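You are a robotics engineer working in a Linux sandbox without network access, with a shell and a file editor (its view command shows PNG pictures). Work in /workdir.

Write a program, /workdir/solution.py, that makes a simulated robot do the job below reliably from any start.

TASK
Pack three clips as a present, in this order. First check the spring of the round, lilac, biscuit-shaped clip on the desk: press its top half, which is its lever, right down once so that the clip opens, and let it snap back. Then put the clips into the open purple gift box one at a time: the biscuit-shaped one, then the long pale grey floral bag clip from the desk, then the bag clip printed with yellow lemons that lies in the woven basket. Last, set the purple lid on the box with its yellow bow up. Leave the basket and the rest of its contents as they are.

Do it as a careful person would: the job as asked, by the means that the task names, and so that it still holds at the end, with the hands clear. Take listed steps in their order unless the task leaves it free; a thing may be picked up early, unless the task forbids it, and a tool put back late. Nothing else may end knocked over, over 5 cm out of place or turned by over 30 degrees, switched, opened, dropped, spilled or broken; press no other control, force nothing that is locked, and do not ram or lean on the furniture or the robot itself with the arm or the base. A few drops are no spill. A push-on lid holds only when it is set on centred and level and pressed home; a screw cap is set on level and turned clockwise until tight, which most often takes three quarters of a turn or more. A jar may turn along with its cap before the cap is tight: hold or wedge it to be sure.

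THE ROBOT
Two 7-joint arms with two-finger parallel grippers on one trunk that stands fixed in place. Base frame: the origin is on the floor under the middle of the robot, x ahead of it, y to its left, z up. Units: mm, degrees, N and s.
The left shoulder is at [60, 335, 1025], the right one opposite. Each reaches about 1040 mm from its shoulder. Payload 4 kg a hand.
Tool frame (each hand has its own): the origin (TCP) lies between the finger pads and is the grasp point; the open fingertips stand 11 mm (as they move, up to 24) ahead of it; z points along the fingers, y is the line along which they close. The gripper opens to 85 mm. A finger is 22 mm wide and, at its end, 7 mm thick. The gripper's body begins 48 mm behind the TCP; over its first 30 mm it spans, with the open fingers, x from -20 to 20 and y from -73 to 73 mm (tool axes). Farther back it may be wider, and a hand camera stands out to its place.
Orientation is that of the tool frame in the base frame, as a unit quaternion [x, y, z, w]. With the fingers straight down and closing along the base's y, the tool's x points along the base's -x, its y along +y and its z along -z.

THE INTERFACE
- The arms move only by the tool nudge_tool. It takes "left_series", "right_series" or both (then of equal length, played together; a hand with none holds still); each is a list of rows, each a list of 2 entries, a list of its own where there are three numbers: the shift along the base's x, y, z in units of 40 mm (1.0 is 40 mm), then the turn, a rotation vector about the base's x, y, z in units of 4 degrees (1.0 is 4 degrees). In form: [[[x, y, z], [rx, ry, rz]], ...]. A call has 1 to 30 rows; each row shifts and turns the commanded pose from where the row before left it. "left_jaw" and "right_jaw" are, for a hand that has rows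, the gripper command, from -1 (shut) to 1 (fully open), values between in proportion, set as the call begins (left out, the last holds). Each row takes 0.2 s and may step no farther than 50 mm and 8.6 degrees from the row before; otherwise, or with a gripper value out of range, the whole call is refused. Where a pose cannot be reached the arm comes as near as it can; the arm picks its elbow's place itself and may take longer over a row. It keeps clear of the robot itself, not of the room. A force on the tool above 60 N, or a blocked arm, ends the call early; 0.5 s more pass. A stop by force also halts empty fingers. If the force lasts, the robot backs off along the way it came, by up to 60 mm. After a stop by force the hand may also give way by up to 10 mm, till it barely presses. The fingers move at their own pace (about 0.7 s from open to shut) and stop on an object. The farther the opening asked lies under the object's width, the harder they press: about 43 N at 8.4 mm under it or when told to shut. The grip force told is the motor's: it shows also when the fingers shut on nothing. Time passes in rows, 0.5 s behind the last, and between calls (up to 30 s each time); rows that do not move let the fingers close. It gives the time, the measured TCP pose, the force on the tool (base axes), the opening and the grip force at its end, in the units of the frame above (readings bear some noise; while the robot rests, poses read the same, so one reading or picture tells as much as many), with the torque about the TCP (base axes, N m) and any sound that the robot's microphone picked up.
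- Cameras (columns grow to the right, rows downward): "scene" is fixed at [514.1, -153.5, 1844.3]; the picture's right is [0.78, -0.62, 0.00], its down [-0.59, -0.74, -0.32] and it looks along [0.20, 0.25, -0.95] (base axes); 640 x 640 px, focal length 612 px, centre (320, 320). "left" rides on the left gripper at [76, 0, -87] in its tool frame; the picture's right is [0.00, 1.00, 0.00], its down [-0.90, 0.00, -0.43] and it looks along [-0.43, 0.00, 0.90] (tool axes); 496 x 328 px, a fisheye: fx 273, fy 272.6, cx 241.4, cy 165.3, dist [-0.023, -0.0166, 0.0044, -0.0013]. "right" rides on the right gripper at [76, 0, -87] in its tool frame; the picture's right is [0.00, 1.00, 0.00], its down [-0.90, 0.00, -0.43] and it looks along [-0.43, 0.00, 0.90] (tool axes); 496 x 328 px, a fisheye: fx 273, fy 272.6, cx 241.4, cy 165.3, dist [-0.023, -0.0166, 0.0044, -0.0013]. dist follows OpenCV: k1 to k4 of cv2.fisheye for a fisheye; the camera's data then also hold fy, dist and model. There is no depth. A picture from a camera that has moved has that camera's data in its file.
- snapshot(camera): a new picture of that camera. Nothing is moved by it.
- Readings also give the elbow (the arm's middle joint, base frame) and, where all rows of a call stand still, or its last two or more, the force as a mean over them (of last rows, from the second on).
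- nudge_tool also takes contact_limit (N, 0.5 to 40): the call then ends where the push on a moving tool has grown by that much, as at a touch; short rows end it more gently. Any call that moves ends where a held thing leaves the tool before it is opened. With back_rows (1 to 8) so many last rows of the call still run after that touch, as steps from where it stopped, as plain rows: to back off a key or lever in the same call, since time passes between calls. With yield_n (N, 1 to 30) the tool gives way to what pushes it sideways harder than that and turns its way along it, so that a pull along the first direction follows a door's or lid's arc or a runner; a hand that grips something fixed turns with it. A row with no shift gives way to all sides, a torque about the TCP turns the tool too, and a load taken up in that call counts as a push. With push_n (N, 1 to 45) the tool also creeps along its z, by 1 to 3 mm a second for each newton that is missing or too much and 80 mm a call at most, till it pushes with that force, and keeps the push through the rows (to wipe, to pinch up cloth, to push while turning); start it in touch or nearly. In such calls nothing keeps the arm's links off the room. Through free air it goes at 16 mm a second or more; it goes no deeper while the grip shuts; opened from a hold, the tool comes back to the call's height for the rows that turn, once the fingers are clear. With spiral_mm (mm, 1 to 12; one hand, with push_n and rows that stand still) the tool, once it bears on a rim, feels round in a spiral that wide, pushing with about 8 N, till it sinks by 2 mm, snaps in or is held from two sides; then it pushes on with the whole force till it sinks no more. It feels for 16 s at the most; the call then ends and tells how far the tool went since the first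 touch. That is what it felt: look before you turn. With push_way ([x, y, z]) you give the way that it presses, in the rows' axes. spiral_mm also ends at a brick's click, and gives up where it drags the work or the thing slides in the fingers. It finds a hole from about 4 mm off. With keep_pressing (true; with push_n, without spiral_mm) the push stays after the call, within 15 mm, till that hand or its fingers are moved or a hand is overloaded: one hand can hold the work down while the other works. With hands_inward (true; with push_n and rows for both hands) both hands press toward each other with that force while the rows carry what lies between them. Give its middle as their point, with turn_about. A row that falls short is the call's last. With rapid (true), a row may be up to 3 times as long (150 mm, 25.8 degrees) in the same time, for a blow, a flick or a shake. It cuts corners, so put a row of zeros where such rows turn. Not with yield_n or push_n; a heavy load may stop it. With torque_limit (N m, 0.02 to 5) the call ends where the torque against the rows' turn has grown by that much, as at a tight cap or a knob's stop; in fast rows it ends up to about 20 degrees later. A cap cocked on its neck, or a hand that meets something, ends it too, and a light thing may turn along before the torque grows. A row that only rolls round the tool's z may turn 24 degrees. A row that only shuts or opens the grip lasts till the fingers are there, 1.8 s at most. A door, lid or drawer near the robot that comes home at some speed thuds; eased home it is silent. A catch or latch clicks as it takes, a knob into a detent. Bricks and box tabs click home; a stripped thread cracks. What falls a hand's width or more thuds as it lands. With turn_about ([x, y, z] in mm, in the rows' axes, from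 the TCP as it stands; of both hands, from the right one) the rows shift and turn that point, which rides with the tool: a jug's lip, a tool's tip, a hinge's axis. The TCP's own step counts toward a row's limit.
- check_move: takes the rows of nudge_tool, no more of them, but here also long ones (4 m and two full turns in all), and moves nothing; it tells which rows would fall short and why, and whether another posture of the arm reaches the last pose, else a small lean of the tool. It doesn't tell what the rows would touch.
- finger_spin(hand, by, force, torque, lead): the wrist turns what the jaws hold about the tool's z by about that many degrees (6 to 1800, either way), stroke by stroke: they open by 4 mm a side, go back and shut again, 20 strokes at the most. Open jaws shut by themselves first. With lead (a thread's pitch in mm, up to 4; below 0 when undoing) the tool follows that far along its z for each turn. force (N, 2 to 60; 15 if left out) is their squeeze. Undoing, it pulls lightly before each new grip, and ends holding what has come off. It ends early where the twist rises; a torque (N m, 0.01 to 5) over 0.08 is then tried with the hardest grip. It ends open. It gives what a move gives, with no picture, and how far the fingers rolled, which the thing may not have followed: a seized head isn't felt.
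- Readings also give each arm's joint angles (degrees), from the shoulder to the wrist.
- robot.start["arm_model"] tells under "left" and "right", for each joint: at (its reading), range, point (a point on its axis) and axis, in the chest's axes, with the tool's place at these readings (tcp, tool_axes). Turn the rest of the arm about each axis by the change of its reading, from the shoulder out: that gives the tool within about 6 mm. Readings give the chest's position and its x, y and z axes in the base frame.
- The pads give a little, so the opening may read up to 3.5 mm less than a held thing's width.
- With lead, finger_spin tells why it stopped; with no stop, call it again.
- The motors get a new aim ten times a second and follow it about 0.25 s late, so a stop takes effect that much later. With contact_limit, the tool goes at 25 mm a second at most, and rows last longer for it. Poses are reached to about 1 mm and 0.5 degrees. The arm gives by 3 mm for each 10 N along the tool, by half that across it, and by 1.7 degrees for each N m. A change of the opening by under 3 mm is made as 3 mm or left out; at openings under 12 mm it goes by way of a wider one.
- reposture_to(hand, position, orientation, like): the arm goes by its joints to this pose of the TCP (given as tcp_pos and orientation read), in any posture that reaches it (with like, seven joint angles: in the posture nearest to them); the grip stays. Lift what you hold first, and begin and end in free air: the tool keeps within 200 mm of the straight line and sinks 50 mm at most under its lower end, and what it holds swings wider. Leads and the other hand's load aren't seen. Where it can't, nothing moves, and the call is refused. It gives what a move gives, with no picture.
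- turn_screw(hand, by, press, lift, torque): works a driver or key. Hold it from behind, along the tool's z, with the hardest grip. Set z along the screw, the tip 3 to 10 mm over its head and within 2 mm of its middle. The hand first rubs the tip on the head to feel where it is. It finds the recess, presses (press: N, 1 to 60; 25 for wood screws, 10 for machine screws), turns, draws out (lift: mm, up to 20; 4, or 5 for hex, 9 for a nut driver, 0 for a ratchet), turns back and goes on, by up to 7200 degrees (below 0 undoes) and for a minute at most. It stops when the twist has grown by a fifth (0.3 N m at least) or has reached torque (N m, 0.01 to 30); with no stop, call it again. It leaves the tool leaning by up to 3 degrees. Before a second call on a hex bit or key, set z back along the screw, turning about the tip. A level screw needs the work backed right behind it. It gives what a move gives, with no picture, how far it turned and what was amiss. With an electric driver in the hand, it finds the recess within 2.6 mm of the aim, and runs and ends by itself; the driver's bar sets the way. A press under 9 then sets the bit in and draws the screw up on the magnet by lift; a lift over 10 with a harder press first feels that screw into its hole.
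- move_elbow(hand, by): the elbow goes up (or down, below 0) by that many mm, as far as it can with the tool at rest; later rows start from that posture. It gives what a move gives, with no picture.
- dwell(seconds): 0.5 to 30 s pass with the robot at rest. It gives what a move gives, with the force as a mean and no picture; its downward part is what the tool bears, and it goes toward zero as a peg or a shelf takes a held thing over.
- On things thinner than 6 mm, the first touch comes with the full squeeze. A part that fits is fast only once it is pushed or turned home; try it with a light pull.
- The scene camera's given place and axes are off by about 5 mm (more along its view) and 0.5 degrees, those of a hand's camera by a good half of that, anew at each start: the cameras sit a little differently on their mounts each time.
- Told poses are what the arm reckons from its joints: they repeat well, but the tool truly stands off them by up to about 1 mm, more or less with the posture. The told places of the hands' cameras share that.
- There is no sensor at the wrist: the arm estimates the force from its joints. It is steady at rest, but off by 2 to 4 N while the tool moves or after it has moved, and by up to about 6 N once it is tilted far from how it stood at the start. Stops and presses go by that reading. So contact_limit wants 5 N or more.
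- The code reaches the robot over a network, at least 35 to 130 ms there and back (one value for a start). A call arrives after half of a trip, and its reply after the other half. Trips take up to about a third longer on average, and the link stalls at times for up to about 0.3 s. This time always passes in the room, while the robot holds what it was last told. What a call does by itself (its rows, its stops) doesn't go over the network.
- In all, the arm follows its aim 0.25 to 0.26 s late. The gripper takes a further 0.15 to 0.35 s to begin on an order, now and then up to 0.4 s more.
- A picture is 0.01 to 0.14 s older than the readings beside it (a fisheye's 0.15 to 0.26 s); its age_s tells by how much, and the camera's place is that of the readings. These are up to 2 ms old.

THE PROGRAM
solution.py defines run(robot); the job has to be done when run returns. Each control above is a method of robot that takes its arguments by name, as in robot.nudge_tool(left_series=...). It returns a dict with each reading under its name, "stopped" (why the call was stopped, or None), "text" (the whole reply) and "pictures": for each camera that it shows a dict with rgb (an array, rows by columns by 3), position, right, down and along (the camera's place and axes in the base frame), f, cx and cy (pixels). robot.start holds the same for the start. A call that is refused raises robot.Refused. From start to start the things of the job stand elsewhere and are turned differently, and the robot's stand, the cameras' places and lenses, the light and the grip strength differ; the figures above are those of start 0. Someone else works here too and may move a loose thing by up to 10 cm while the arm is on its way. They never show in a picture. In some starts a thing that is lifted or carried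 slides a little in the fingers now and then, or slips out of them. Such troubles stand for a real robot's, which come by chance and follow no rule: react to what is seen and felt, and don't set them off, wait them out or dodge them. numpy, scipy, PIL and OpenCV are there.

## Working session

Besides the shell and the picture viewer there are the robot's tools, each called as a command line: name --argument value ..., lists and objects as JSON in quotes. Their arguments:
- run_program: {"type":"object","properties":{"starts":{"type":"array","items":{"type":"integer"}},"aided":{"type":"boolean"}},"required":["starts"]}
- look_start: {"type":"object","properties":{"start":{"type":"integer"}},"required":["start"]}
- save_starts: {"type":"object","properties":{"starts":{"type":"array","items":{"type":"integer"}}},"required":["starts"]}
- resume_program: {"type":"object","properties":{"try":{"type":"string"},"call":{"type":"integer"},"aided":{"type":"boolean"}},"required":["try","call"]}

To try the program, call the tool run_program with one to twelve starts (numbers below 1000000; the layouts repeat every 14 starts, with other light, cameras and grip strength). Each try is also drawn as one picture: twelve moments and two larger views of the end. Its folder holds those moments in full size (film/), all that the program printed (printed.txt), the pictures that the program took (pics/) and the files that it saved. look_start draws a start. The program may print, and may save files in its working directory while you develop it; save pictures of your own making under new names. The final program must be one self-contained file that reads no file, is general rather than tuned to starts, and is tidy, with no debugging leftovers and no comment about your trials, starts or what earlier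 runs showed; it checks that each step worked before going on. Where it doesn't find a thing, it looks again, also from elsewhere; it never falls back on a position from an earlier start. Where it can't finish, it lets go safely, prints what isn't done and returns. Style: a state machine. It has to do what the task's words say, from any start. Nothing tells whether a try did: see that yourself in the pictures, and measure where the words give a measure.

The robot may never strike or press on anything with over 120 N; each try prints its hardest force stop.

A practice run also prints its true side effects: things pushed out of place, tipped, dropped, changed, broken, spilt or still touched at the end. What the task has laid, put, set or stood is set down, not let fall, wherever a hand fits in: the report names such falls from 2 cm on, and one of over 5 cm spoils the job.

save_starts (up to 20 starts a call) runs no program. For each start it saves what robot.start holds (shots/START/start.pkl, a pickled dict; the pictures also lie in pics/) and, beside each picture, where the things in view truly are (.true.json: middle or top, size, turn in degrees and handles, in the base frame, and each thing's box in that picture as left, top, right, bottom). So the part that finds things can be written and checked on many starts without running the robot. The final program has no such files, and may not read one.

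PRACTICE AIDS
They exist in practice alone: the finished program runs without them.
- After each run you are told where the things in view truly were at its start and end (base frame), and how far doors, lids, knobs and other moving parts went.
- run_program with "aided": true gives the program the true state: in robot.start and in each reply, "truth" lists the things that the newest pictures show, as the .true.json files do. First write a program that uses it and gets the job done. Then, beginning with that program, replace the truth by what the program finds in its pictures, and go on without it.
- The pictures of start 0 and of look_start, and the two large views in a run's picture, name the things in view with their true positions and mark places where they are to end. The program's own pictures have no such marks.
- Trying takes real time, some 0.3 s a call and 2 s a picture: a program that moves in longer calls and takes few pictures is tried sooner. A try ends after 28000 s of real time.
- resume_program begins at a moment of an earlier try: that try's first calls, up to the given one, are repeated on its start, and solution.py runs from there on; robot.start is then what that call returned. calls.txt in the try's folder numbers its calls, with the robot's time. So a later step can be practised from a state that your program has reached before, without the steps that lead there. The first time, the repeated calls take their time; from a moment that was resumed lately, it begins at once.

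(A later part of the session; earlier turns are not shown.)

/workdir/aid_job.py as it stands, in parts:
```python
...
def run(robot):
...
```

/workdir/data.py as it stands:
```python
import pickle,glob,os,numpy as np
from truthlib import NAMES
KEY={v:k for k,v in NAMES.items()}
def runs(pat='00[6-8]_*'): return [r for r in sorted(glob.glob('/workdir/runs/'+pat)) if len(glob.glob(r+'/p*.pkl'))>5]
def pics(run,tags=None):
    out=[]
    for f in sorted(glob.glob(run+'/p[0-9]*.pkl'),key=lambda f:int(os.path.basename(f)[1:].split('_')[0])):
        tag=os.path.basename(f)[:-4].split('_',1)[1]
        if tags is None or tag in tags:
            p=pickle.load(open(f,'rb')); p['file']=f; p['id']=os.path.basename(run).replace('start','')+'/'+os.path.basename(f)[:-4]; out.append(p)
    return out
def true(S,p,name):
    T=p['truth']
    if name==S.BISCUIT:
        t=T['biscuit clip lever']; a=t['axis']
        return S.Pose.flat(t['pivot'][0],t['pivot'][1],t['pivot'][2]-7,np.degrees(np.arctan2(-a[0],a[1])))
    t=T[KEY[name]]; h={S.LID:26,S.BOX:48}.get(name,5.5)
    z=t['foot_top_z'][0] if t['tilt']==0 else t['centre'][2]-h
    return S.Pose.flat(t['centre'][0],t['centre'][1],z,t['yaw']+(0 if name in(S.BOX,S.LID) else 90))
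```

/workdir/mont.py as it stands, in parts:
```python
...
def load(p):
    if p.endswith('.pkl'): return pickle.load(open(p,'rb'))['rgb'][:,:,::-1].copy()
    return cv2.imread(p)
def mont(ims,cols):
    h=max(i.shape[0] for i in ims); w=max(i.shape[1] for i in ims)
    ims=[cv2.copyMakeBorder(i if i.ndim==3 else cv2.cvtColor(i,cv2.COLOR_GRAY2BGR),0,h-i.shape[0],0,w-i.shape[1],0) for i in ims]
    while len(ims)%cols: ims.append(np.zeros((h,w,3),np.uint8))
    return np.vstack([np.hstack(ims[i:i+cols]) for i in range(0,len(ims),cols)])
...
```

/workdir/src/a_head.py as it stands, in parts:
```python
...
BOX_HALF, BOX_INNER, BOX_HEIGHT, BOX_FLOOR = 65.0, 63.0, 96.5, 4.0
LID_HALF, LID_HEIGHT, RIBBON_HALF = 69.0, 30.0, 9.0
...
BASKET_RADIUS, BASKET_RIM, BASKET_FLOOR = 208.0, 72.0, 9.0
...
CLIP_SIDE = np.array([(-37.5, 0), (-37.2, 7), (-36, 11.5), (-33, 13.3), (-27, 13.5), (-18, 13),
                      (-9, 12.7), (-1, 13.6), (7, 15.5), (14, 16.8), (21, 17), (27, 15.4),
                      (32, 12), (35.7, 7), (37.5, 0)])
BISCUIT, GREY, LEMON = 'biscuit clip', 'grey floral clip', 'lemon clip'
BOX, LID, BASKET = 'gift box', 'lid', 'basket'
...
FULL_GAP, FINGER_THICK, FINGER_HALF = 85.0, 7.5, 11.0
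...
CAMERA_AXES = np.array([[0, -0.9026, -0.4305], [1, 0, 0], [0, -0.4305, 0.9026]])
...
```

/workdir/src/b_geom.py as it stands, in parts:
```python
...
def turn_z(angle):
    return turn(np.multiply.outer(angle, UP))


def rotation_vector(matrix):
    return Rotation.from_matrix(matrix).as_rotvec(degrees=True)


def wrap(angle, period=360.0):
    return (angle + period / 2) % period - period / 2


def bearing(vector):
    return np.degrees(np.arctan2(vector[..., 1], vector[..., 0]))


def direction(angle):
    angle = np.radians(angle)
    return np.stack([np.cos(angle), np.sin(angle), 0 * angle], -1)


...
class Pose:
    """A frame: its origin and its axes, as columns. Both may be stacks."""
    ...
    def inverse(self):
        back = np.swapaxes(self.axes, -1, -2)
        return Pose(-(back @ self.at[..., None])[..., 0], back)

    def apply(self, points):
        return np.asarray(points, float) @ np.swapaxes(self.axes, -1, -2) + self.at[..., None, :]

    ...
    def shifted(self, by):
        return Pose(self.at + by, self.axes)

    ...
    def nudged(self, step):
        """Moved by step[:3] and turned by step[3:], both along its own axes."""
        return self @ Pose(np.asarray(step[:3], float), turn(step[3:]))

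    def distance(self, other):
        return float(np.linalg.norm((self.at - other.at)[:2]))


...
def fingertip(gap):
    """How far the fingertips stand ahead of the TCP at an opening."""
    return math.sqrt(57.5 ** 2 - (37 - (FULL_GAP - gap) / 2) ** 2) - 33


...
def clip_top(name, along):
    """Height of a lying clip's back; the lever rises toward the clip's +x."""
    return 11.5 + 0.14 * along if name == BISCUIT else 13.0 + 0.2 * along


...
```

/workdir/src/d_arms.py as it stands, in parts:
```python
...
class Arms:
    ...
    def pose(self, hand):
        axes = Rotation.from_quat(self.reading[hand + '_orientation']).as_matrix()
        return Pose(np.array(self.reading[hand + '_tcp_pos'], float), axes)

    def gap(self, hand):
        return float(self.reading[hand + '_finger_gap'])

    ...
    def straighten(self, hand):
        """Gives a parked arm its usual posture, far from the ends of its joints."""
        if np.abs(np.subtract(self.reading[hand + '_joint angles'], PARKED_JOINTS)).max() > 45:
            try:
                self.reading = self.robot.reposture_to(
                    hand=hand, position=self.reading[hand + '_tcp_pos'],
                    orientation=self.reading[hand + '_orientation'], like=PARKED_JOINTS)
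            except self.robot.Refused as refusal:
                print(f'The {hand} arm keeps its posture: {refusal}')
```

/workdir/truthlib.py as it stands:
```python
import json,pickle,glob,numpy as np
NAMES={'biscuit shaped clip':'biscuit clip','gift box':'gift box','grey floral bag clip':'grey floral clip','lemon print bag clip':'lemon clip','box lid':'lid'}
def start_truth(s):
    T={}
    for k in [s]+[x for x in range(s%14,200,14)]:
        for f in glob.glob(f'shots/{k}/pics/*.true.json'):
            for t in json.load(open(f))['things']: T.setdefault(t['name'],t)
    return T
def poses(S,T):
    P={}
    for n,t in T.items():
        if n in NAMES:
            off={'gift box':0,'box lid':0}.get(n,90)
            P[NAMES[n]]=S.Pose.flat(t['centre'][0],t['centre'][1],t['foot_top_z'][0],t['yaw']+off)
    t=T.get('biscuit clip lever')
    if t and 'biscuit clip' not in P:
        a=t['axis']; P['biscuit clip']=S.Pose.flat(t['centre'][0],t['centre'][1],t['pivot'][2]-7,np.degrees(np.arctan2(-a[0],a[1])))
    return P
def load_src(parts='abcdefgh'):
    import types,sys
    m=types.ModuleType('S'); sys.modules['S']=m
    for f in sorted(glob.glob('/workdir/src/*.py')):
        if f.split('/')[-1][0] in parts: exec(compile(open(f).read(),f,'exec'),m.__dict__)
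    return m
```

View /workdir/tmp/a.png

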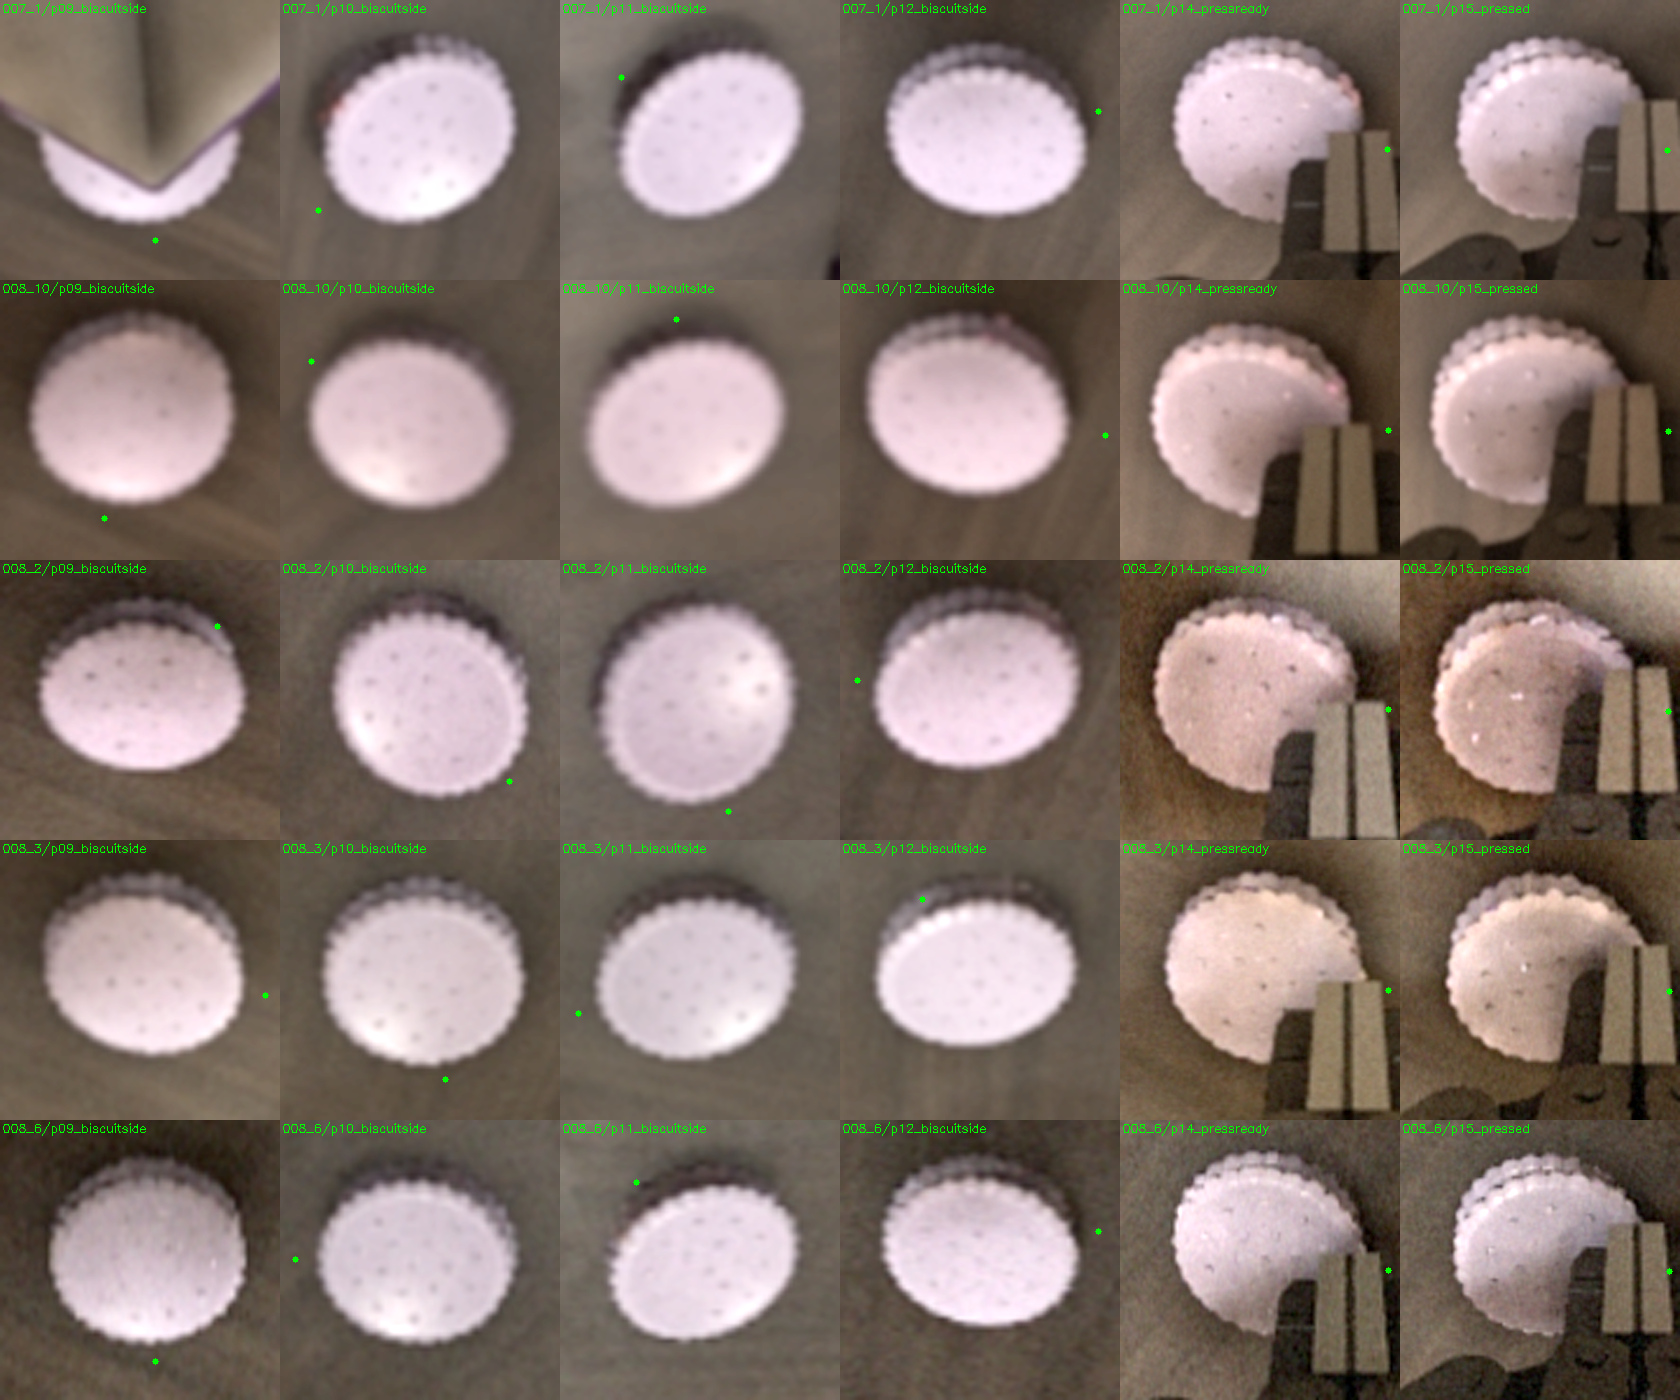

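```bash
cd /workdir && cat > src/e_vision.py <<'E'


# ---------------------------------------------------------------- vision

# Cues weigh the relative steps of red, green and blue across an edge, inside against outside.
LIGHT = np.array([1.0, 1.0, 1.0]) / 3
PURPLE = np.array([0.3, -1.0, 0.7])
COOL = np.array([-1.0, 0.55, 0.45])
DARK_LEVEL = 10.0


@dataclass(eq=False)
class Edge:
    """A line on a thing, in the thing's frame, with the colour step that shows it."""
    points: np.ndarray
    normals: np.ndarray
    cue: np.ndarray
    facing: int = 0     # seen only while its side faces the camera (1) or is turned away (-1)


def polyline(corners, step, cue, height, facing=0):
    """An edge through corners that run anticlockwise round the inside."""
    corners = np.asarray(corners, float)
    along = np.r_[0, np.cumsum(np.linalg.norm(np.diff(corners, axis=0), axis=1))]
    marks = np.linspace(0, along[-1], round(along[-1] / step) + 1)
    ends = np.c_[np.interp(marks, along, corners[:, 0]), np.interp(marks, along, corners[:, 1])]
    middles, runs = (ends[1:] + ends[:-1]) / 2, np.diff(ends, axis=0)
    points = np.c_[middles, height(middles[:, 0]) if callable(height) else [height] * len(runs)]
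    return Edge(points, direction(bearing(runs) - 90), cue, facing)


def lines(segments, *style):
    parts = [polyline(segment, *style) for segment in segments]
    return replace(parts[0], points=np.vstack([part.points for part in parts]),
                   normals=np.vstack([part.normals for part in parts]))


def square(half, corner):
    side = np.array([(half, corner - half, 0), (half, half - corner, 0)])
    return [(side @ turn_z(angle).T)[:, :2] for angle in (0, 90, 180, 270)]


def circle(radius):
    return radius * direction(np.arange(0, 361, 5.0))[:, :2]


def mirrored(half):
    """A closed outline from its half on the +y side, given from -x to +x."""
    return np.vstack([half[::-1], half[1:] * [1, -1]])


def bag_clip(outline_cue, hole_cue):
    hole = np.array([(9.5, 0), (13, 2.6), (18, 5.2), (23, 6.3), (27, 5), (29.5, 2.5), (30, 0)])
    return [polyline(mirrored(CLIP_SIDE), 3, outline_cue, lambda x: clip_top(GREY, x) - 2),
            polyline(mirrored(hole), 3, hole_cue, lambda x: clip_top(GREY, x) - 3)]


RIBBON = [[(side * RIBBON_HALF, side * near), (side * RIBBON_HALF, side * far)]
          for side in (1, -1) for near, far in ((-63, -16), (16, 63))]
EDGES = {
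    BOX: [lines(square(BOX_INNER, 3), 4, 1.5 * LIGHT - 4 * PURPLE, BOX_HEIGHT)],
    LID: [lines(square(68.0, 8), 4, 3 * PURPLE, LID_HEIGHT - 1, -1),
          lines(RIBBON, 4, -2.5 * PURPLE, LID_HEIGHT),
          lines(square(LID_HALF, 8), 4, 3 * PURPLE, 0.5, 1)],
    BISCUIT: [polyline(circle(19.8), 2.5, 2.5 * LIGHT + 4 * PURPLE,
                       lambda x: clip_top(BISCUIT, x) - 1)],
    GREY: bag_clip(3 * LIGHT + 4 * COOL, -3 * LIGHT),
    LEMON: bag_clip(8 * COOL, -3 * LIGHT),
    BASKET: [polyline(circle(BASKET_RADIUS), 12, -6 * COOL + LIGHT, BASKET_RIM - 12)],
}
SYMMETRY = {BOX: 90, LID: 180}


class Mount:
    """What is known about how far a camera sits off its told place."""

    def __init__(self, mm, degrees):
        self.offset = np.zeros(6)
        self.information = np.diag(1 / np.repeat([mm, degrees], 3) ** 2)


class View:
    """A picture with its camera."""

    def __init__(self, picture, mount):
        axes = np.column_stack([picture['right'], picture['down'], picture['along']])
        self.told = Pose(np.array(picture['position'], float), Rotation.from_matrix(axes).as_matrix())
        self.mount = mount
        self.focal = np.array([picture['f'], picture.get('fy', picture['f'])], float)
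        self.centre = np.array([picture['cx'], picture['cy']], float)
        self.lens = picture['dist'] if picture.get('model') == 'fisheye' else None
        self.rgb = cv2.GaussianBlur(picture['rgb'].astype(np.float32), (0, 0), 0.6) + DARK_LEVEL
        self.free = np.zeros(self.rgb.shape[:2], np.uint8)
        self.free[3:-3, 3:-3] = 1

    @property
    def camera(self):
        return self.told.nudged(self.mount.offset)

    def project(self, points, camera=None):
        local = (camera or self.camera).local(points)
        if self.lens is None:
            return self.centre + self.focal * local[..., :2] / np.maximum(local[..., 2:], 1)
        radius = np.linalg.norm(local[..., :2], axis=-1, keepdims=True) + 1e-9
        angle = np.minimum(np.arctan2(radius, local[..., 2:]), 1.4)
        bent = angle * np.polyval([*self.lens[::-1], 1], angle ** 2)
        return self.centre + self.focal * local[..., :2] * bent / radius

    def sample(self, image, pixels):
        flat = pixels.reshape(len(pixels), -1, 2).astype(np.float32)
        values = cv2.remap(image, flat[..., 0], flat[..., 1], cv2.INTER_LINEAR,
                           borderMode=cv2.BORDER_CONSTANT if image is self.free
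                           else cv2.BORDER_REPLICATE)
        return values.reshape(pixels.shape[:-1] + image.shape[2:])

    def hide(self, points, margin=4):
        """Leaves out what lies behind the hull of the points."""
        hull = cv2.convexHull(np.round(self.project(points)).astype(np.int32))
        cv2.fillConvexPoly(self.free, hull, 0)
        cv2.polylines(self.free, [hull], True, 0, 2 * margin)

    def hide_fingers(self, tool, gap):
        half, tip = gap / 2, fingertip(gap)
        pad = [(FINGER_HALF, y, z) for y in (half, half + FINGER_THICK) for z in (tip, tip - 38)]
        back = [(7, half + FINGER_THICK + 7, tip - 20), (7, half + 25, tip - 40), (7, half, tip - 40)]
        link = [(19, half - 3, tip - 40), (19, half + 22, tip - 38), (19, 8, -82), (19, 40, -82)]
        crank = [(14, half + 10, tip - 38), (14, half + 30, tip - 42),
                 (14, 66 + gap * 0.1, -62 - gap * 0.3), (14, 40, -90)]
        for part in (pad, pad[2:] + back, link, crank):
            for side in (1, -1):
                corners = np.array(part, float) * [1, side, 1]
                self.hide(tool.apply(np.vstack([corners, corners * [-1, 1, 1]])))


@dataclass(eq=False)
class Sighting:
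    pose: Pose
    score: float    # how clearly the edges show, up to 1
    seen: float     # the share of the edges that was in view


def trace(view, camera, edges, pose, reach):
    """Finds each visible edge point in the picture, within `reach` pixels along its normal."""
    points = pose.apply(np.vstack([edge.points for edge in edges]))
    normals = np.vstack([edge.normals for edge in edges]) @ pose.axes.T
    counts = [len(edge.points) for edge in edges]
    cues = np.repeat([edge.cue for edge in edges], counts, axis=0)
    facing = np.repeat([edge.facing for edge in edges], counts)
    toward = camera.at - points
    turned = (toward * normals).sum(1) / np.linalg.norm(toward, axis=1)
    shown = (facing == 0) | (facing * turned > 0.02)
    pixels = view.project(points, camera)
    slopes = np.stack([view.project(points + step, camera) - pixels for step in np.eye(3)], -1)
    tangent = np.einsum('nij,nj->ni', slopes, np.cross(pose.axes[:, 2], normals))
    tangent /= np.linalg.norm(tangent, axis=1, keepdims=True) + 1e-9
    across = tangent[:, ::-1] * [1, -1]
    across *= np.sign(np.einsum('ni,nij,nj->n', across, slopes, normals))[:, None]
    offsets = np.arange(-reach - 2, reach + 2.1, 0.5)
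    spots = pixels[:, None] + offsets[:, None] * across[:, None]
    profile = sum(view.sample(view.rgb, spots + side * tangent[:, None]) for side in (-1, 0, 1))
    steps = (profile[:, :-6] - profile[:, 6:]) / profile.mean(1, keepdims=True)
    response = np.einsum('ntc,nc->nt', steps, cues) * view.sample(view.free, spots[:, 3:-3])
    offsets, index = offsets[3:-3], np.arange(len(points))
    peak = 1 + np.argmax((response * (1 - 0.4 * (offsets / reach) ** 2))[:, 1:-1], axis=1)
    before, top, after = (response[index, peak + k] for k in (-1, 0, 1))
    fraction = np.clip((after - before) / np.maximum(2 * top - before - after, 1e-6) / 2, -1, 1)
    usable = shown & (view.sample(view.free, pixels[:, None])[:, 0] > 0)
    strength = np.tanh(np.maximum(top, 0))
    gradient = np.einsum('ni,nij->nj', across, slopes)
    found = (points, gradient, offsets[peak] + fraction / 2, strength)
    return [values[usable] for values in found], usable.sum() / max(shown.sum(), 1)


def leverage(frame, points, gradient):
    """How the edge points move in the picture as a frame is nudged."""
    torque = np.cross(points - frame.at, gradient) * math.pi / 180
    return np.hstack([gradient @ frame.axes, torque @ frame.axes])


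# How far a pose may leave its first guess: x, y and z, then the turns about them.
LYING = (30, 30, 0.3, 0.1, 0.1, 30)
ARM_ERROR = (0.5, 0.5, 0.5, 0.08, 0.08, 0.08)


def fit(name, pose, views, freedom=LYING, reaches=(9, 6, 4, 3, 2, 2), calibrate=False):
    """Moves a thing's edges onto those in the views, and with `calibrate` the camera too."""
    mount = views[0].mount
    spread = np.r_[freedom, [1e-3] * 6, ARM_ERROR * len(views)]
    prior = np.diag(1 / spread ** 2)
    if calibrate:
        prior[6:12, 6:12] = mount.information
    state = np.zeros((2 + len(views), 6))
    for reach in reaches:
        moved = pose.nudged(state[0])
        matrix, pull = prior.copy(), -prior @ state.ravel()
        evidence, shares = [], []
        for index, view in enumerate(views):
            camera = view.camera.nudged(state[1] + state[2 + index])
            (points, gradient, miss, strength), share = trace(view, camera, EDGES[name], moved, reach)
            rows = np.zeros((len(points),) + state.shape)
            rows[:, 0] = leverage(moved, points, gradient)
            rows[:, 1] = rows[:, 2 + index] = -leverage(camera, points, gradient)
            rows = rows.reshape(len(points), state.size)
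            weight = strength ** 2 / (1 + (miss / (0.4 * reach)) ** 2)
            matrix += rows.T @ (rows * weight[:, None])
            pull += rows.T @ (weight * miss)
            evidence += list(strength * np.exp(-(miss / 1.5) ** 2 / 2))
            shares.append(share)
        state += np.linalg.solve(matrix, pull).reshape(state.shape)
    sighting = Sighting(pose.nudged(state[0]), float(np.mean(evidence or [0])), max(shares))
    if calibrate and sighting.score > 0.5:
        mount.offset = mount.offset + state[1]
        mount.information = np.linalg.inv(np.linalg.inv(matrix)[6:12, 6:12])
    return sighting
E
cat > vlib.py <<'E'
import cv2,numpy as np
from data import *; from mont import mont; from truthlib import load_src
S=load_src('abcde'); np.set_printoptions(precision=2,suppress=True,linewidth=200)
def tool(p):
    h=p['camera']; return S.Pose(np.array(p['read'][h+'_tcp_pos'],float),S.Rotation.from_quat(p['read'][h+'_orientation']).as_matrix())
def view(p,M):
    v=S.View(p,M[p['camera']])
    if p['camera']!='scene': v.hide_fingers(tool(p),p['read'][p['camera']+'_finger_gap'])
    v.p=p; return v
def mounts(): return {'left':S.Mount(3.,.35),'right':S.Mount(3.,.35),'scene':S.Mount(6.,.5)}
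def err(name,a,b):
    return np.r_[a.at-b.at,S.wrap(a.yaw-b.yaw,S.SYMMETRY.get(name,360))]
def draw(v,items,sc=2,crop=None,mask=True):
    i=v.p['rgb'][:,:,::-1].astype(float)
    if crop is not None:
        c,h=crop; uv=np.round(v.project(c)).astype(int); x0,y0=uv-h
        sub=i[max(y0,0):max(y0+2*h,1),max(x0,0):max(x0+2*h,1)]
        if sub.size: i=i*min(4,255/max(np.percentile(sub,99),1))
    i=np.clip(i,0,255).astype(np.uint8)
    if mask: i[(v.free==0)&(cv2.dilate(v.free,np.ones((3,3),np.uint8))>0)]=(255,0,0)
    if crop is not None: i=cv2.warpAffine(i,np.array([[1,0,-x0],[0,1,-y0]],float),(2*h,2*h))
    else: x0=y0=0
    i=cv2.resize(i,None,fx=sc,fy=sc,interpolation=cv2.INTER_CUBIC)
    for name,pose,col in items:
        for e in S.EDGES[name]:
            for u in (v.project(pose.apply(e.points))-[x0,y0]+.5)*sc-.5: cv2.circle(i,tuple(np.round(u*8).astype(int).tolist()),8,col,-1,cv2.LINE_AA,3)
    cv2.putText(i,v.p['id'],(2,12),0,.4,(0,255,0)); return i
def calibrated(run,say=False):
    M=mounts(); P=pics(run,('box',))[:6]
    for h in S.HANDS:
        Q=[p for p in P if p['camera']==h]; b=true(S,Q[0],S.BOX)
        Q=[p for p in Q if true(S,p,S.BOX).distance(b)<3]
        s=S.fit(S.BOX,b,[view(p,M) for p in Q],reaches=(12,9,6,4,3,2,2,2),calibrate=True)
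        if say: print(run[-8:],h,len(Q),'err',err(S.BOX,s.pose,b),'sc %.2f'%s.score,M[h].offset,np.sqrt(np.diag(np.linalg.inv(M[h].information))))
    return M
E
python3 - <<'E'
from vlib import *
for r in runs()[1:]: calibrated(r,True)
for r in runs()[1:5]:
    for h in S.HANDS:
        m=[tool(p).inverse()@S.View(p,None).told for p in pics(r) if p['camera']==h]
        print(r[-8:],h,np.mean([x.at for x in m],0),np.std([x.at for x in m],0),np.mean([S.rotation_vector(S.CAMERA_AXES.T@x.axes) for x in m],0))
r=runs()[3]; M=calibrated(r)
ims=[draw(view(p,M),[(S.BOX,true(S,p,S.BOX),(0,255,0)),(S.LID,true(S,p,S.LID),(0,0,255))],1.2) for p in pics(r,('box','greyoverbox','boxside','lidnear','presshover'))[3:12]]
cv2.imwrite('tmp/a.png',mont(ims,3))
E
```

```text
7_start1 left 3 err [ 1.07 -0.69  0.02 -0.55] sc 0.68 [-2.05  0.38  1.82 -0.02  0.1   0.02] [0.98 0.92 0.47 0.25 0.26 0.35]
7_start1 right 3 err [ 1.27  0.52  0.04 -0.45] sc 0.71 [ 1.99 -4.39  3.61  0.05  0.03  0.01] [0.93 0.91 0.46 0.25 0.25 0.35]
_start11 left 3 err [-0.47  0.98  0.02 -0.43] sc 0.72 [-0.5  -1.12  1.92  0.05  0.13  0.02] [0.93 0.9  0.46 0.24 0.25 0.35]
_start11 right 3 err [-0.72  0.63 -0.01 -0.49] sc 0.74 [ 1.57  1.31 -0.81 -0.09  0.17  0.03] [0.95 0.92 0.47 0.25 0.25 0.35]
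7_start8 left 3 err [1.06 0.36 0.03 0.26] sc 0.68 [-1.73 -0.97  2.98 -0.17  0.1   0.02] [0.96 0.9  0.47 0.24 0.26 0.35]
7_start8 right 3 err [-0.07  0.14  0.02  0.36] sc 0.63 [ 1.5  -2.55  1.9  -0.12 -0.02 -0.  ] [0.96 0.94 0.47 0.25 0.26 0.35]
_start10 left 3 err [ 0.81 -0.08  0.09  0.11] sc 0.73 [ 1.95 -1.28  5.22 -0.03 -0.   -0.04] [0.87 0.89 0.45 0.24 0.23 0.33]
_start10 right 3 err [-0.07  0.12 -0.02  0.18] sc 0.80 [ 0.89  2.94 -1.5  -0.08  0.03  0.01] [0.93 0.87 0.46 0.23 0.25 0.35]
_start12 left 3 err [-0.23  0.42  0.01 -0.34] sc 0.78 [-1.98 -0.5   0.76 -0.09 -0.02 -0.  ] [0.88 0.9  0.46 0.24 0.24 0.35]
_start12 right 3 err [-0.22  1.21  0.01 -0.34] sc 0.72 [ 0.67 -1.36  0.5  -0.15  0.02  0.01] [0.95 0.9  0.46 0.24 0.26 0.35]
_start13 left 3 err [ 0.7  -0.52  0.06 -0.19] sc 0.76 [-1.35 -1.53  5.45 -0.04  0.01  0.  ] [0.9  0.85 0.45 0.23 0.25 0.35]
_start13 right 3 err [ 0.69 -1.08  0.02  0.22] sc 0.70 [ 0.29 -0.21  1.48 -0.26 -0.14 -0.03] [0.92 0.9  0.47 0.24 0.25 0.35]
8_start2 left 3 err [0.25 0.79 0.09 0.32] sc 0.76 [-0.62 -0.9   9.41 -0.2   0.15  0.03] [0.88 0.84 0.45 0.23 0.24 0.35]
8_start2 right 3 err [-0.83 -0.29  0.03  0.23] sc 0.78 [ 1.01  1.08  2.8  -0.05  0.08  0.01] [0.89 0.87 0.46 0.24 0.24 0.35]
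_start28 left 3 err [ 0.35 -0.1   0.09 -0.09] sc 0.76 [ 1.28 -0.62  7.3   0.06 -0.07 -0.07] [0.86 0.84 0.45 0.23 0.23 0.33]
_start28 right 3 err [-0.47  0.4   0.01  0.39] sc 0.79 [-1.75 -0.17  0.84 -0.23 -0.26 -0.05] [0.91 0.85 0.46 0.23 0.25 0.35]
_start29 left 3 err [ 0.1  -0.26  0.02 -0.3 ] sc 0.74 [ 1.3  -2.2   1.64 -0.03  0.1   0.02] [0.94 0.9  0.46 0.24 0.26 0.35]
_start29 right 3 err [-0.22 -0.99 -0.04 -0.71] sc 0.69 [ 0.37  0.14 -4.29  0.1  -0.15 -0.03] [0.98 0.96 0.47 0.26 0.26 0.35]
8_start3 left 3 err [-0.09  1.11  0.04 -0.17] sc 0.82 [-0.05 -0.94  4.   -0.14  0.01 -0.  ] [0.87 0.84 0.45 0.23 0.23 0.35]
8_start3 right 1 err [-1.17  0.53  0.11  0.31] sc 0.72 [-0.06 -1.91 10.35 -0.01 -0.02 -0.  ] [2.99 2.94 0.82 0.31 0.31 0.35]
8_start4 left 3 err [ 0.08  1.5   0.   -0.02] sc 0.83 [2.06 0.45 0.19 0.02 0.05 0.01] [0.88 0.84 0.46 0.22 0.24 0.35]
8_start4 right 3 err [-0.09  0.19  0.03 -0.13] sc 0.84 [-3.12  0.76  3.16 -0.19 -0.1  -0.02] [0.87 0.83 0.46 0.22 0.24 0.35]
8_start5 left 3 err [ 0.9  -0.89  0.04 -0.2 ] sc 0.79 [ 1.07 -0.93  3.49  0.01  0.01  0.  ] [0.88 0.87 0.45 0.23 0.24 0.35]
8_start5 right 3 err [ 1.56 -0.61  0.03 -0.2 ] sc 0.80 [-1.59 -0.64  2.52 -0.1  -0.18 -0.03] [0.91 0.86 0.46 0.23 0.25 0.35]
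8_start6 left 3 err [ 1.11 -1.1   0.03  0.07] sc 0.82 [ 0.3  -1.62 -1.13 -0.05 -0.18 -0.17] [0.79 0.84 0.44 0.2  0.21 0.31]
8_start6 right 3 err [ 0.64 -0.24  0.02 -0.11] sc 0.81 [ 1.42 -0.47  1.73 -0.06  0.02  0.  ] [0.89 0.87 0.46 0.23 0.24 0.35]
8_start7 left 3 err [ 0.07 -0.49 -0.02  0.11] sc 0.71 [ 1.03  1.13 -1.5   0.02  0.13  0.02] [0.95 0.93 0.47 0.25 0.25 0.35]
8_start7 right 3 err [-0.7  -0.11 -0.02 -0.28] sc 0.77 [ 1.33 -0.2  -2.21 -0.02 -0.18 -0.03] [0.93 0.91 0.46 0.24 0.25 0.35]
8_start9 left 3 err [-0.1   0.39  0.03  0.55] sc 0.71 [ 2.73 -2.57  2.49 -0.07  0.23  0.04] [0.93 0.9  0.46 0.25 0.25 0.35]
8_start9 right 3 err [-0.19  0.1   0.    0.27] sc 0.71 [-2.47 -0.56  0.32  0.06 -0.07 -0.01] [0.95 0.92 0.47 0.25 0.26 0.35]
7_start1 left [ 76.43  -0.11 -86.93] [0.38 0.39 0.21] [-0.   -0.02  0.01]
7_start1 right [ 76.5    0.08 -86.51] [0.2  0.2  0.15] [ 0.07 -0.04  0.02]
_start11 left [ 76.23  -0.26 -87.01] [0.48 0.37 0.27] [0.03 0.   0.08]
_start11 right [ 76.37  -0.17 -86.43] [0.17 0.18 0.21] [-0.02 -0.01  0.08]
7_start8 left [ 76.41  -0.27 -87.01] [0.49 0.34 0.23] [ 0.02 -0.02 -0.03]
7_start8 right [ 76.52  -0.03 -86.41] [0.23 0.34 0.18] [ 0.03  0.   -0.03]
_start10 left [ 76.49   0.01 -86.97] [0.43 0.43 0.24] [-0.03  0.02 -0.01]
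_start10 right [ 76.82   0.15 -86.3 ] [0.2  0.2  0.15] [-0.08 -0.   -0.  ]
```

View /workdir/tmp/a.png

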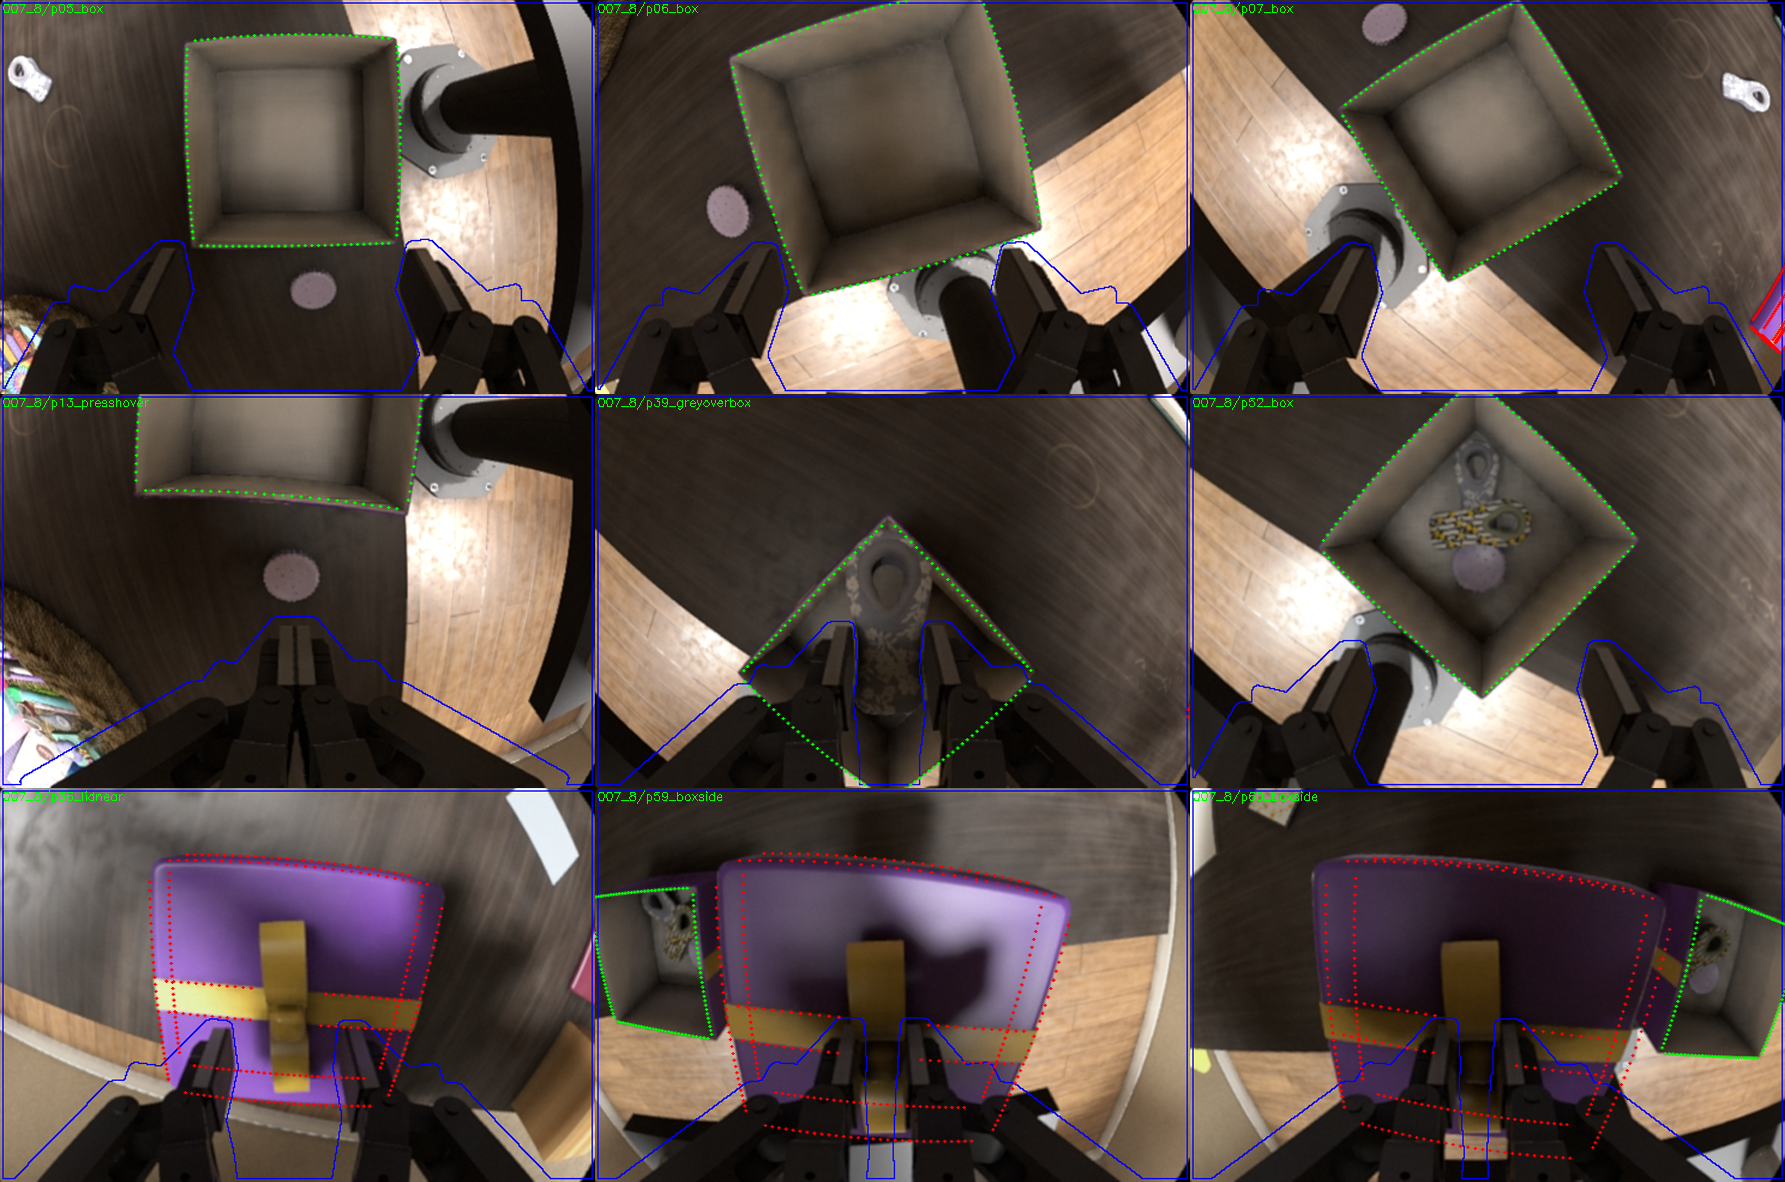

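```bash
cd /workdir && cat > t_bundle.py <<'E'
from vlib import *
from scipy.optimize import least_squares
import sys
D={}
for r in runs()[1:]:
    M=calibrated(r)
    for p in pics(r):
        h=p['camera']
        if h=='scene' or p['tag'].startswith(('lid','capped','setback')) or p['tag'].endswith(('inbox','overbox','held','side')): continue
        v=view(p,M); b=true(S,p,S.BOX)
        if 'gift box' not in p['fresh'] or np.linalg.norm(v.camera.at-b.at)>330: continue
        s=S.fit(S.BOX,b,[v],(4,4,4,1.5,1.5,1.5),reaches=(10,8,6,4,3,2,2))
        if s.score<.55 or s.seen<.4: continue
        (pts,g,miss,st),_=S.trace(v,v.camera,S.EDGES[S.BOX],s.pose,2)
        # image normal
        px=v.project(pts); sl=np.stack([v.project(pts+e)-px for e in np.eye(3)],-1)
        ac=np.array([np.linalg.lstsq(a.T,x,rcond=None)[0] for a,x in zip(sl,g)])
        k=(st>.5)&(abs(miss)<1.5)
        D.setdefault((r[-11:],h),[]).append((v,b,s.pose.local(pts)[k],ac[k],(px+ac*miss[:,None])[k]))
def solve(L,lens,half,zz):
    def res(x):
        out=[x[:3]/5,x[3:6]/.5,x[6:9]/np.array([2,3,3.])]
        for i,(v,b,P,n,u) in enumerate(L):
            sl=x[9+6*i:15+6*i]; P=P*[half/63,half/63,1]+[0,0,zz]
            q=v.project(b.nudged([0,0,0,0,0,sl[5]]).shifted(sl[:3]).apply(P),v.told.nudged(x[:6]+np.r_[0,0,0,sl[3:5],0]))
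            q=v.centre+(q-v.centre)*(1+x[6]/100*(lens>0))+x[7:9]*(lens>1)
            out+=[((q-u)*n).sum(1)/1.5,sl/[.55,.55,.45,.08,.08,.35]]
        return np.concatenate(out)
    return least_squares(res,np.zeros(9+6*len(L)),method='lm')
K=[k for k in D if len(D[k])>=6]
for lens,half,zz in((0,63,0),(1,63,0),(2,63,0),(1,63.5,0),(1,62.5,0),(1,63,.7),(1,63,-.7)):
    R=[solve(D[k],lens,half,zz) for k in K]; X=np.array([r.x[:9] for r in R])
    print(lens,half,zz,'cost %.0f'%sum(r.cost for r in R),'mean',X.mean(0),'sd',X.std(0),flush=True)
    if (lens,half,zz)==(1,63,0):
        for k,r in zip(K,R): print('   ',k,len(D[k]),r.x[:7],'%.0f'%r.cost)
E
time python3 t_bundle.py
```

```text
0 63 0 cost 534 mean [ 0.31 -0.54  1.91 -0.11  0.11 -0.06 -0.   -0.    0.  ] sd [1.84 1.75 2.81 0.17 0.21 0.23 0.   0.   0.  ]
1 63 0 cost 513 mean [ 0.26 -0.41  0.3  -0.06  0.13 -0.06  0.81 -0.    0.  ] sd [1.76 1.65 2.9  0.14 0.17 0.24 0.41 0.   0.  ]
    ('/007_start1', 'left') 8 [-3.73  1.27  0.61  0.14  0.37 -0.13  0.68] 51
    ('007_start11', 'left') 9 [-0.72 -2.22 -2.01 -0.12  0.29 -0.42  1.77] 46
    ('/007_start8', 'left') 10 [-3.07 -1.75  0.65 -0.4   0.61  0.4   1.05] 60
    ('008_start10', 'right') 7 [ 0.75  4.33 -4.09  0.24  0.04  0.12  1.32] 21
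    ('008_start12', 'left') 6 [-1.49 -0.05 -0.35  0.05 -0.03 -0.22  0.49] 22
    ('008_start12', 'right') 7 [ 0.86 -1.06  0.33 -0.13  0.11 -0.39  0.28] 31
    ('008_start13', 'left') 7 [-1.14 -1.61  3.78 -0.12  0.04 -0.1   0.89] 18
    ('/008_start2', 'right') 6 [ 0.49  0.78 -0.17 -0.04  0.13  0.06  1.43] 24
    ('/008_start2', 'left') 6 [ 0.27 -0.96  8.49 -0.21  0.06  0.24  0.6 ] 19
    ('008_start29', 'left') 8 [ 0.45 -2.01  1.22 -0.03  0.18 -0.15  0.27] 24
    ('/008_start3', 'left') 6 [ 0.87 -1.11  2.34 -0.18  0.04 -0.04  0.78] 21
    ('/008_start4', 'left') 8 [ 2.88 -0.65 -2.01 -0.02  0.15 -0.15  0.68] 55
    ('/008_start5', 'left') 6 [ 1.42  0.17  1.95  0.1   0.04 -0.09  0.91] 18
    ('/008_start6', 'right') 8 [ 1.06 -0.22 -0.91 -0.14 -0.05 -0.21  1.2 ] 39
    ('/008_start7', 'right') 6 [ 1.15 -0.76 -3.59 -0.12 -0.11 -0.32  0.47] 21
    ('/008_start7', 'left') 6 [ 1.26  1.54 -2.47  0.01  0.16 -0.01  0.44] 18
    ('/008_start9', 'left') 6 [ 3.1  -2.62  1.3  -0.07  0.12  0.39  0.48] 26
2 63 0 cost 507 mean [ 0.26 -0.52  0.06 -0.02  0.12 -0.06  0.92 -0.03 -0.34] sd [1.77 1.7  2.88 0.11 0.22 0.23 0.41 1.22 0.78]
1 63.5 0 cost 355 mean [ 0.32 -0.22 -0.51 -0.07  0.11 -0.06  0.57  0.    0.  ] sd [1.75 1.62 2.94 0.13 0.16 0.23 0.4  0.   0.  ]
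1 62.5 0 cost 758 mean [ 0.2  -0.6   1.09 -0.05  0.15 -0.05  1.05 -0.   -0.  ] sd [1.78 1.69 2.86 0.15 0.19 0.25 0.43 0.   0.  ]
1 63 0.7 cost 509 mean [ 0.26 -0.27 -0.34 -0.06  0.13 -0.06  0.79  0.    0.  ] sd [1.76 1.64 2.9  0.14 0.17 0.24 0.41 0.   0.  ]
1 63 -0.7 cost 517 mean [ 0.26 -0.54  0.94 -0.06  0.13 -0.06  0.83 -0.   -0.  ] sd [1.77 1.66 2.9  0.14 0.17 0.24 0.42 0.   0.  ]
real	0m24.396s
user	0m23.445s
sys	0m0.872s
```

```bash
cd /workdir && sed -i 's/for lens,half,zz in(.*/for lens,half,zz in((0,64,0),(0,64.4,0),(0,64.8,0),(1,64.4,0),(0,64.4,.7),(0,64.4,-.7)):/; s/==(1,63,0)/==(0,64.4,0)/' t_bundle.py && python3 t_bundle.py; python3 - <<'E'
import json,glob
for f in glob.glob('/workdir/shots/[0-5]/pics/*scene.true.json'):
    for t in json.load(open(f))['things']:
        if t['name'] in('gift box','box lid'): print(t['name'],t['size'],t['foot_top_z'],end=' | ')
    print()
E
```

```text
0 64 0 cost 292 mean [ 0.38 -0.12 -0.63 -0.11  0.09 -0.06 -0.   -0.   -0.  ] sd [1.77 1.63 2.87 0.14 0.19 0.22 0.   0.   0.  ]
0 64.4 0 cost 295 mean [ 0.41  0.05 -1.65 -0.11  0.09 -0.07  0.   -0.    0.  ] sd [1.77 1.6  2.89 0.13 0.19 0.21 0.   0.   0.  ]
    ('/007_start1', 'left') 8 [-3.43  1.36 -1.69 -0.    0.51 -0.11 -0.  ] 26
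    ('007_start11', 'left') 9 [-0.98 -1.48 -1.6  -0.11  0.25 -0.4   0.  ] 23
    ('/007_start8', 'left') 10 [-2.32 -0.76 -0.55 -0.36  0.26  0.32  0.  ] 38
    ('008_start10', 'right') 7 [ 0.66  4.71 -5.2   0.18  0.18  0.15  0.  ] 13
    ('008_start12', 'left') 6 [-1.97  0.6  -3.15  0.03 -0.03 -0.22 -0.  ] 13
    ('008_start12', 'right') 7 [ 1.24 -0.87 -2.87 -0.22  0.11 -0.36  0.  ] 18
    ('008_start13', 'left') 7 [-0.98 -0.38  2.36 -0.04 -0.06 -0.14  0.  ] 14
    ('/008_start2', 'right') 6 [ 0.3   1.15 -1.   -0.11  0.33  0.1   0.  ] 14
    ('/008_start2', 'left') 6 [ 0.1  -0.79  6.05 -0.25  0.01  0.22  0.  ] 17
    ('008_start29', 'left') 8 [ 1.19 -1.98 -1.92 -0.17  0.21 -0.15 -0.  ] 16
    ('/008_start3', 'left') 6 [ 0.88 -0.71  0.25 -0.28 -0.12 -0.06 -0.  ] 14
    ('/008_start4', 'left') 8 [ 2.88 -0.05 -3.98 -0.2   0.02 -0.15  0.  ] 20
    ('/008_start5', 'left') 6 [ 2.2   0.7   0.17  0.03 -0.31 -0.15 -0.  ] 18
    ('/008_start6', 'right') 8 [ 1.    0.06 -2.19 -0.15  0.15 -0.16  0.  ] 17
    ('/008_start7', 'right') 6 [ 1.1  -0.47 -6.4  -0.15  0.01 -0.24  0.  ] 12
    ('/008_start7', 'left') 6 [ 1.87  1.9  -5.28 -0.03 -0.11 -0.12 -0.  ] 13
    ('/008_start9', 'left') 6 [ 3.18 -2.17 -1.04 -0.08  0.07  0.32 -0.  ] 10
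0 64.8 0 cost 355 mean [ 0.43  0.21 -2.67 -0.11  0.08 -0.07  0.    0.    0.  ] sd [1.79 1.58 2.92 0.13 0.19 0.21 0.   0.   0.  ]
1 64.4 0 cost 291 mean [ 0.43  0.11 -1.99 -0.09  0.08 -0.07  0.17 -0.   -0.  ] sd [1.76 1.57 3.04 0.13 0.17 0.21 0.39 0.   0.  ]
0 64.4 0.7 cost 296 mean [ 0.41  0.19 -2.33 -0.11  0.09 -0.07 -0.   -0.   -0.  ] sd [1.77 1.59 2.89 0.13 0.19 0.21 0.   0.   0.  ]
0 64.4 -0.7 cost 296 mean [ 0.41 -0.09 -0.97 -0.11  0.09 -0.07 -0.    0.    0.  ] sd [1.77 1.61 2.89 0.13 0.19 0.21 0.   0.   0.  ]
gift box [131.0, 131.0, 97.0] [760.0, 857.0] | box lid [139.0, 139.0, 52.0] [760.0, 812.0] | 
gift box [131.0, 131.0, 97.0] [760.0, 857.0] | box lid [139.0, 139.0, 52.0] [760.0, 812.0] | 
gift box [131.0, 131.0, 97.0] [760.0, 857.0] | box lid [139.0, 139.0, 52.0] [760.0, 812.0] | 
gift box [131.0, 131.0, 97.0] [760.0, 857.0] | box lid [139.0, 139.0, 52.0] [760.0, 812.0] | 
gift box [131.0, 131.0, 97.0] [760.0, 857.0] | box lid [139.0, 139.0, 52.0] [760.0, 812.0] | 
gift box [131.0, 131.0, 97.0] [760.0, 857.0] | box lid [139.0, 139.0, 52.0] [760.0, 812.0] | 
```

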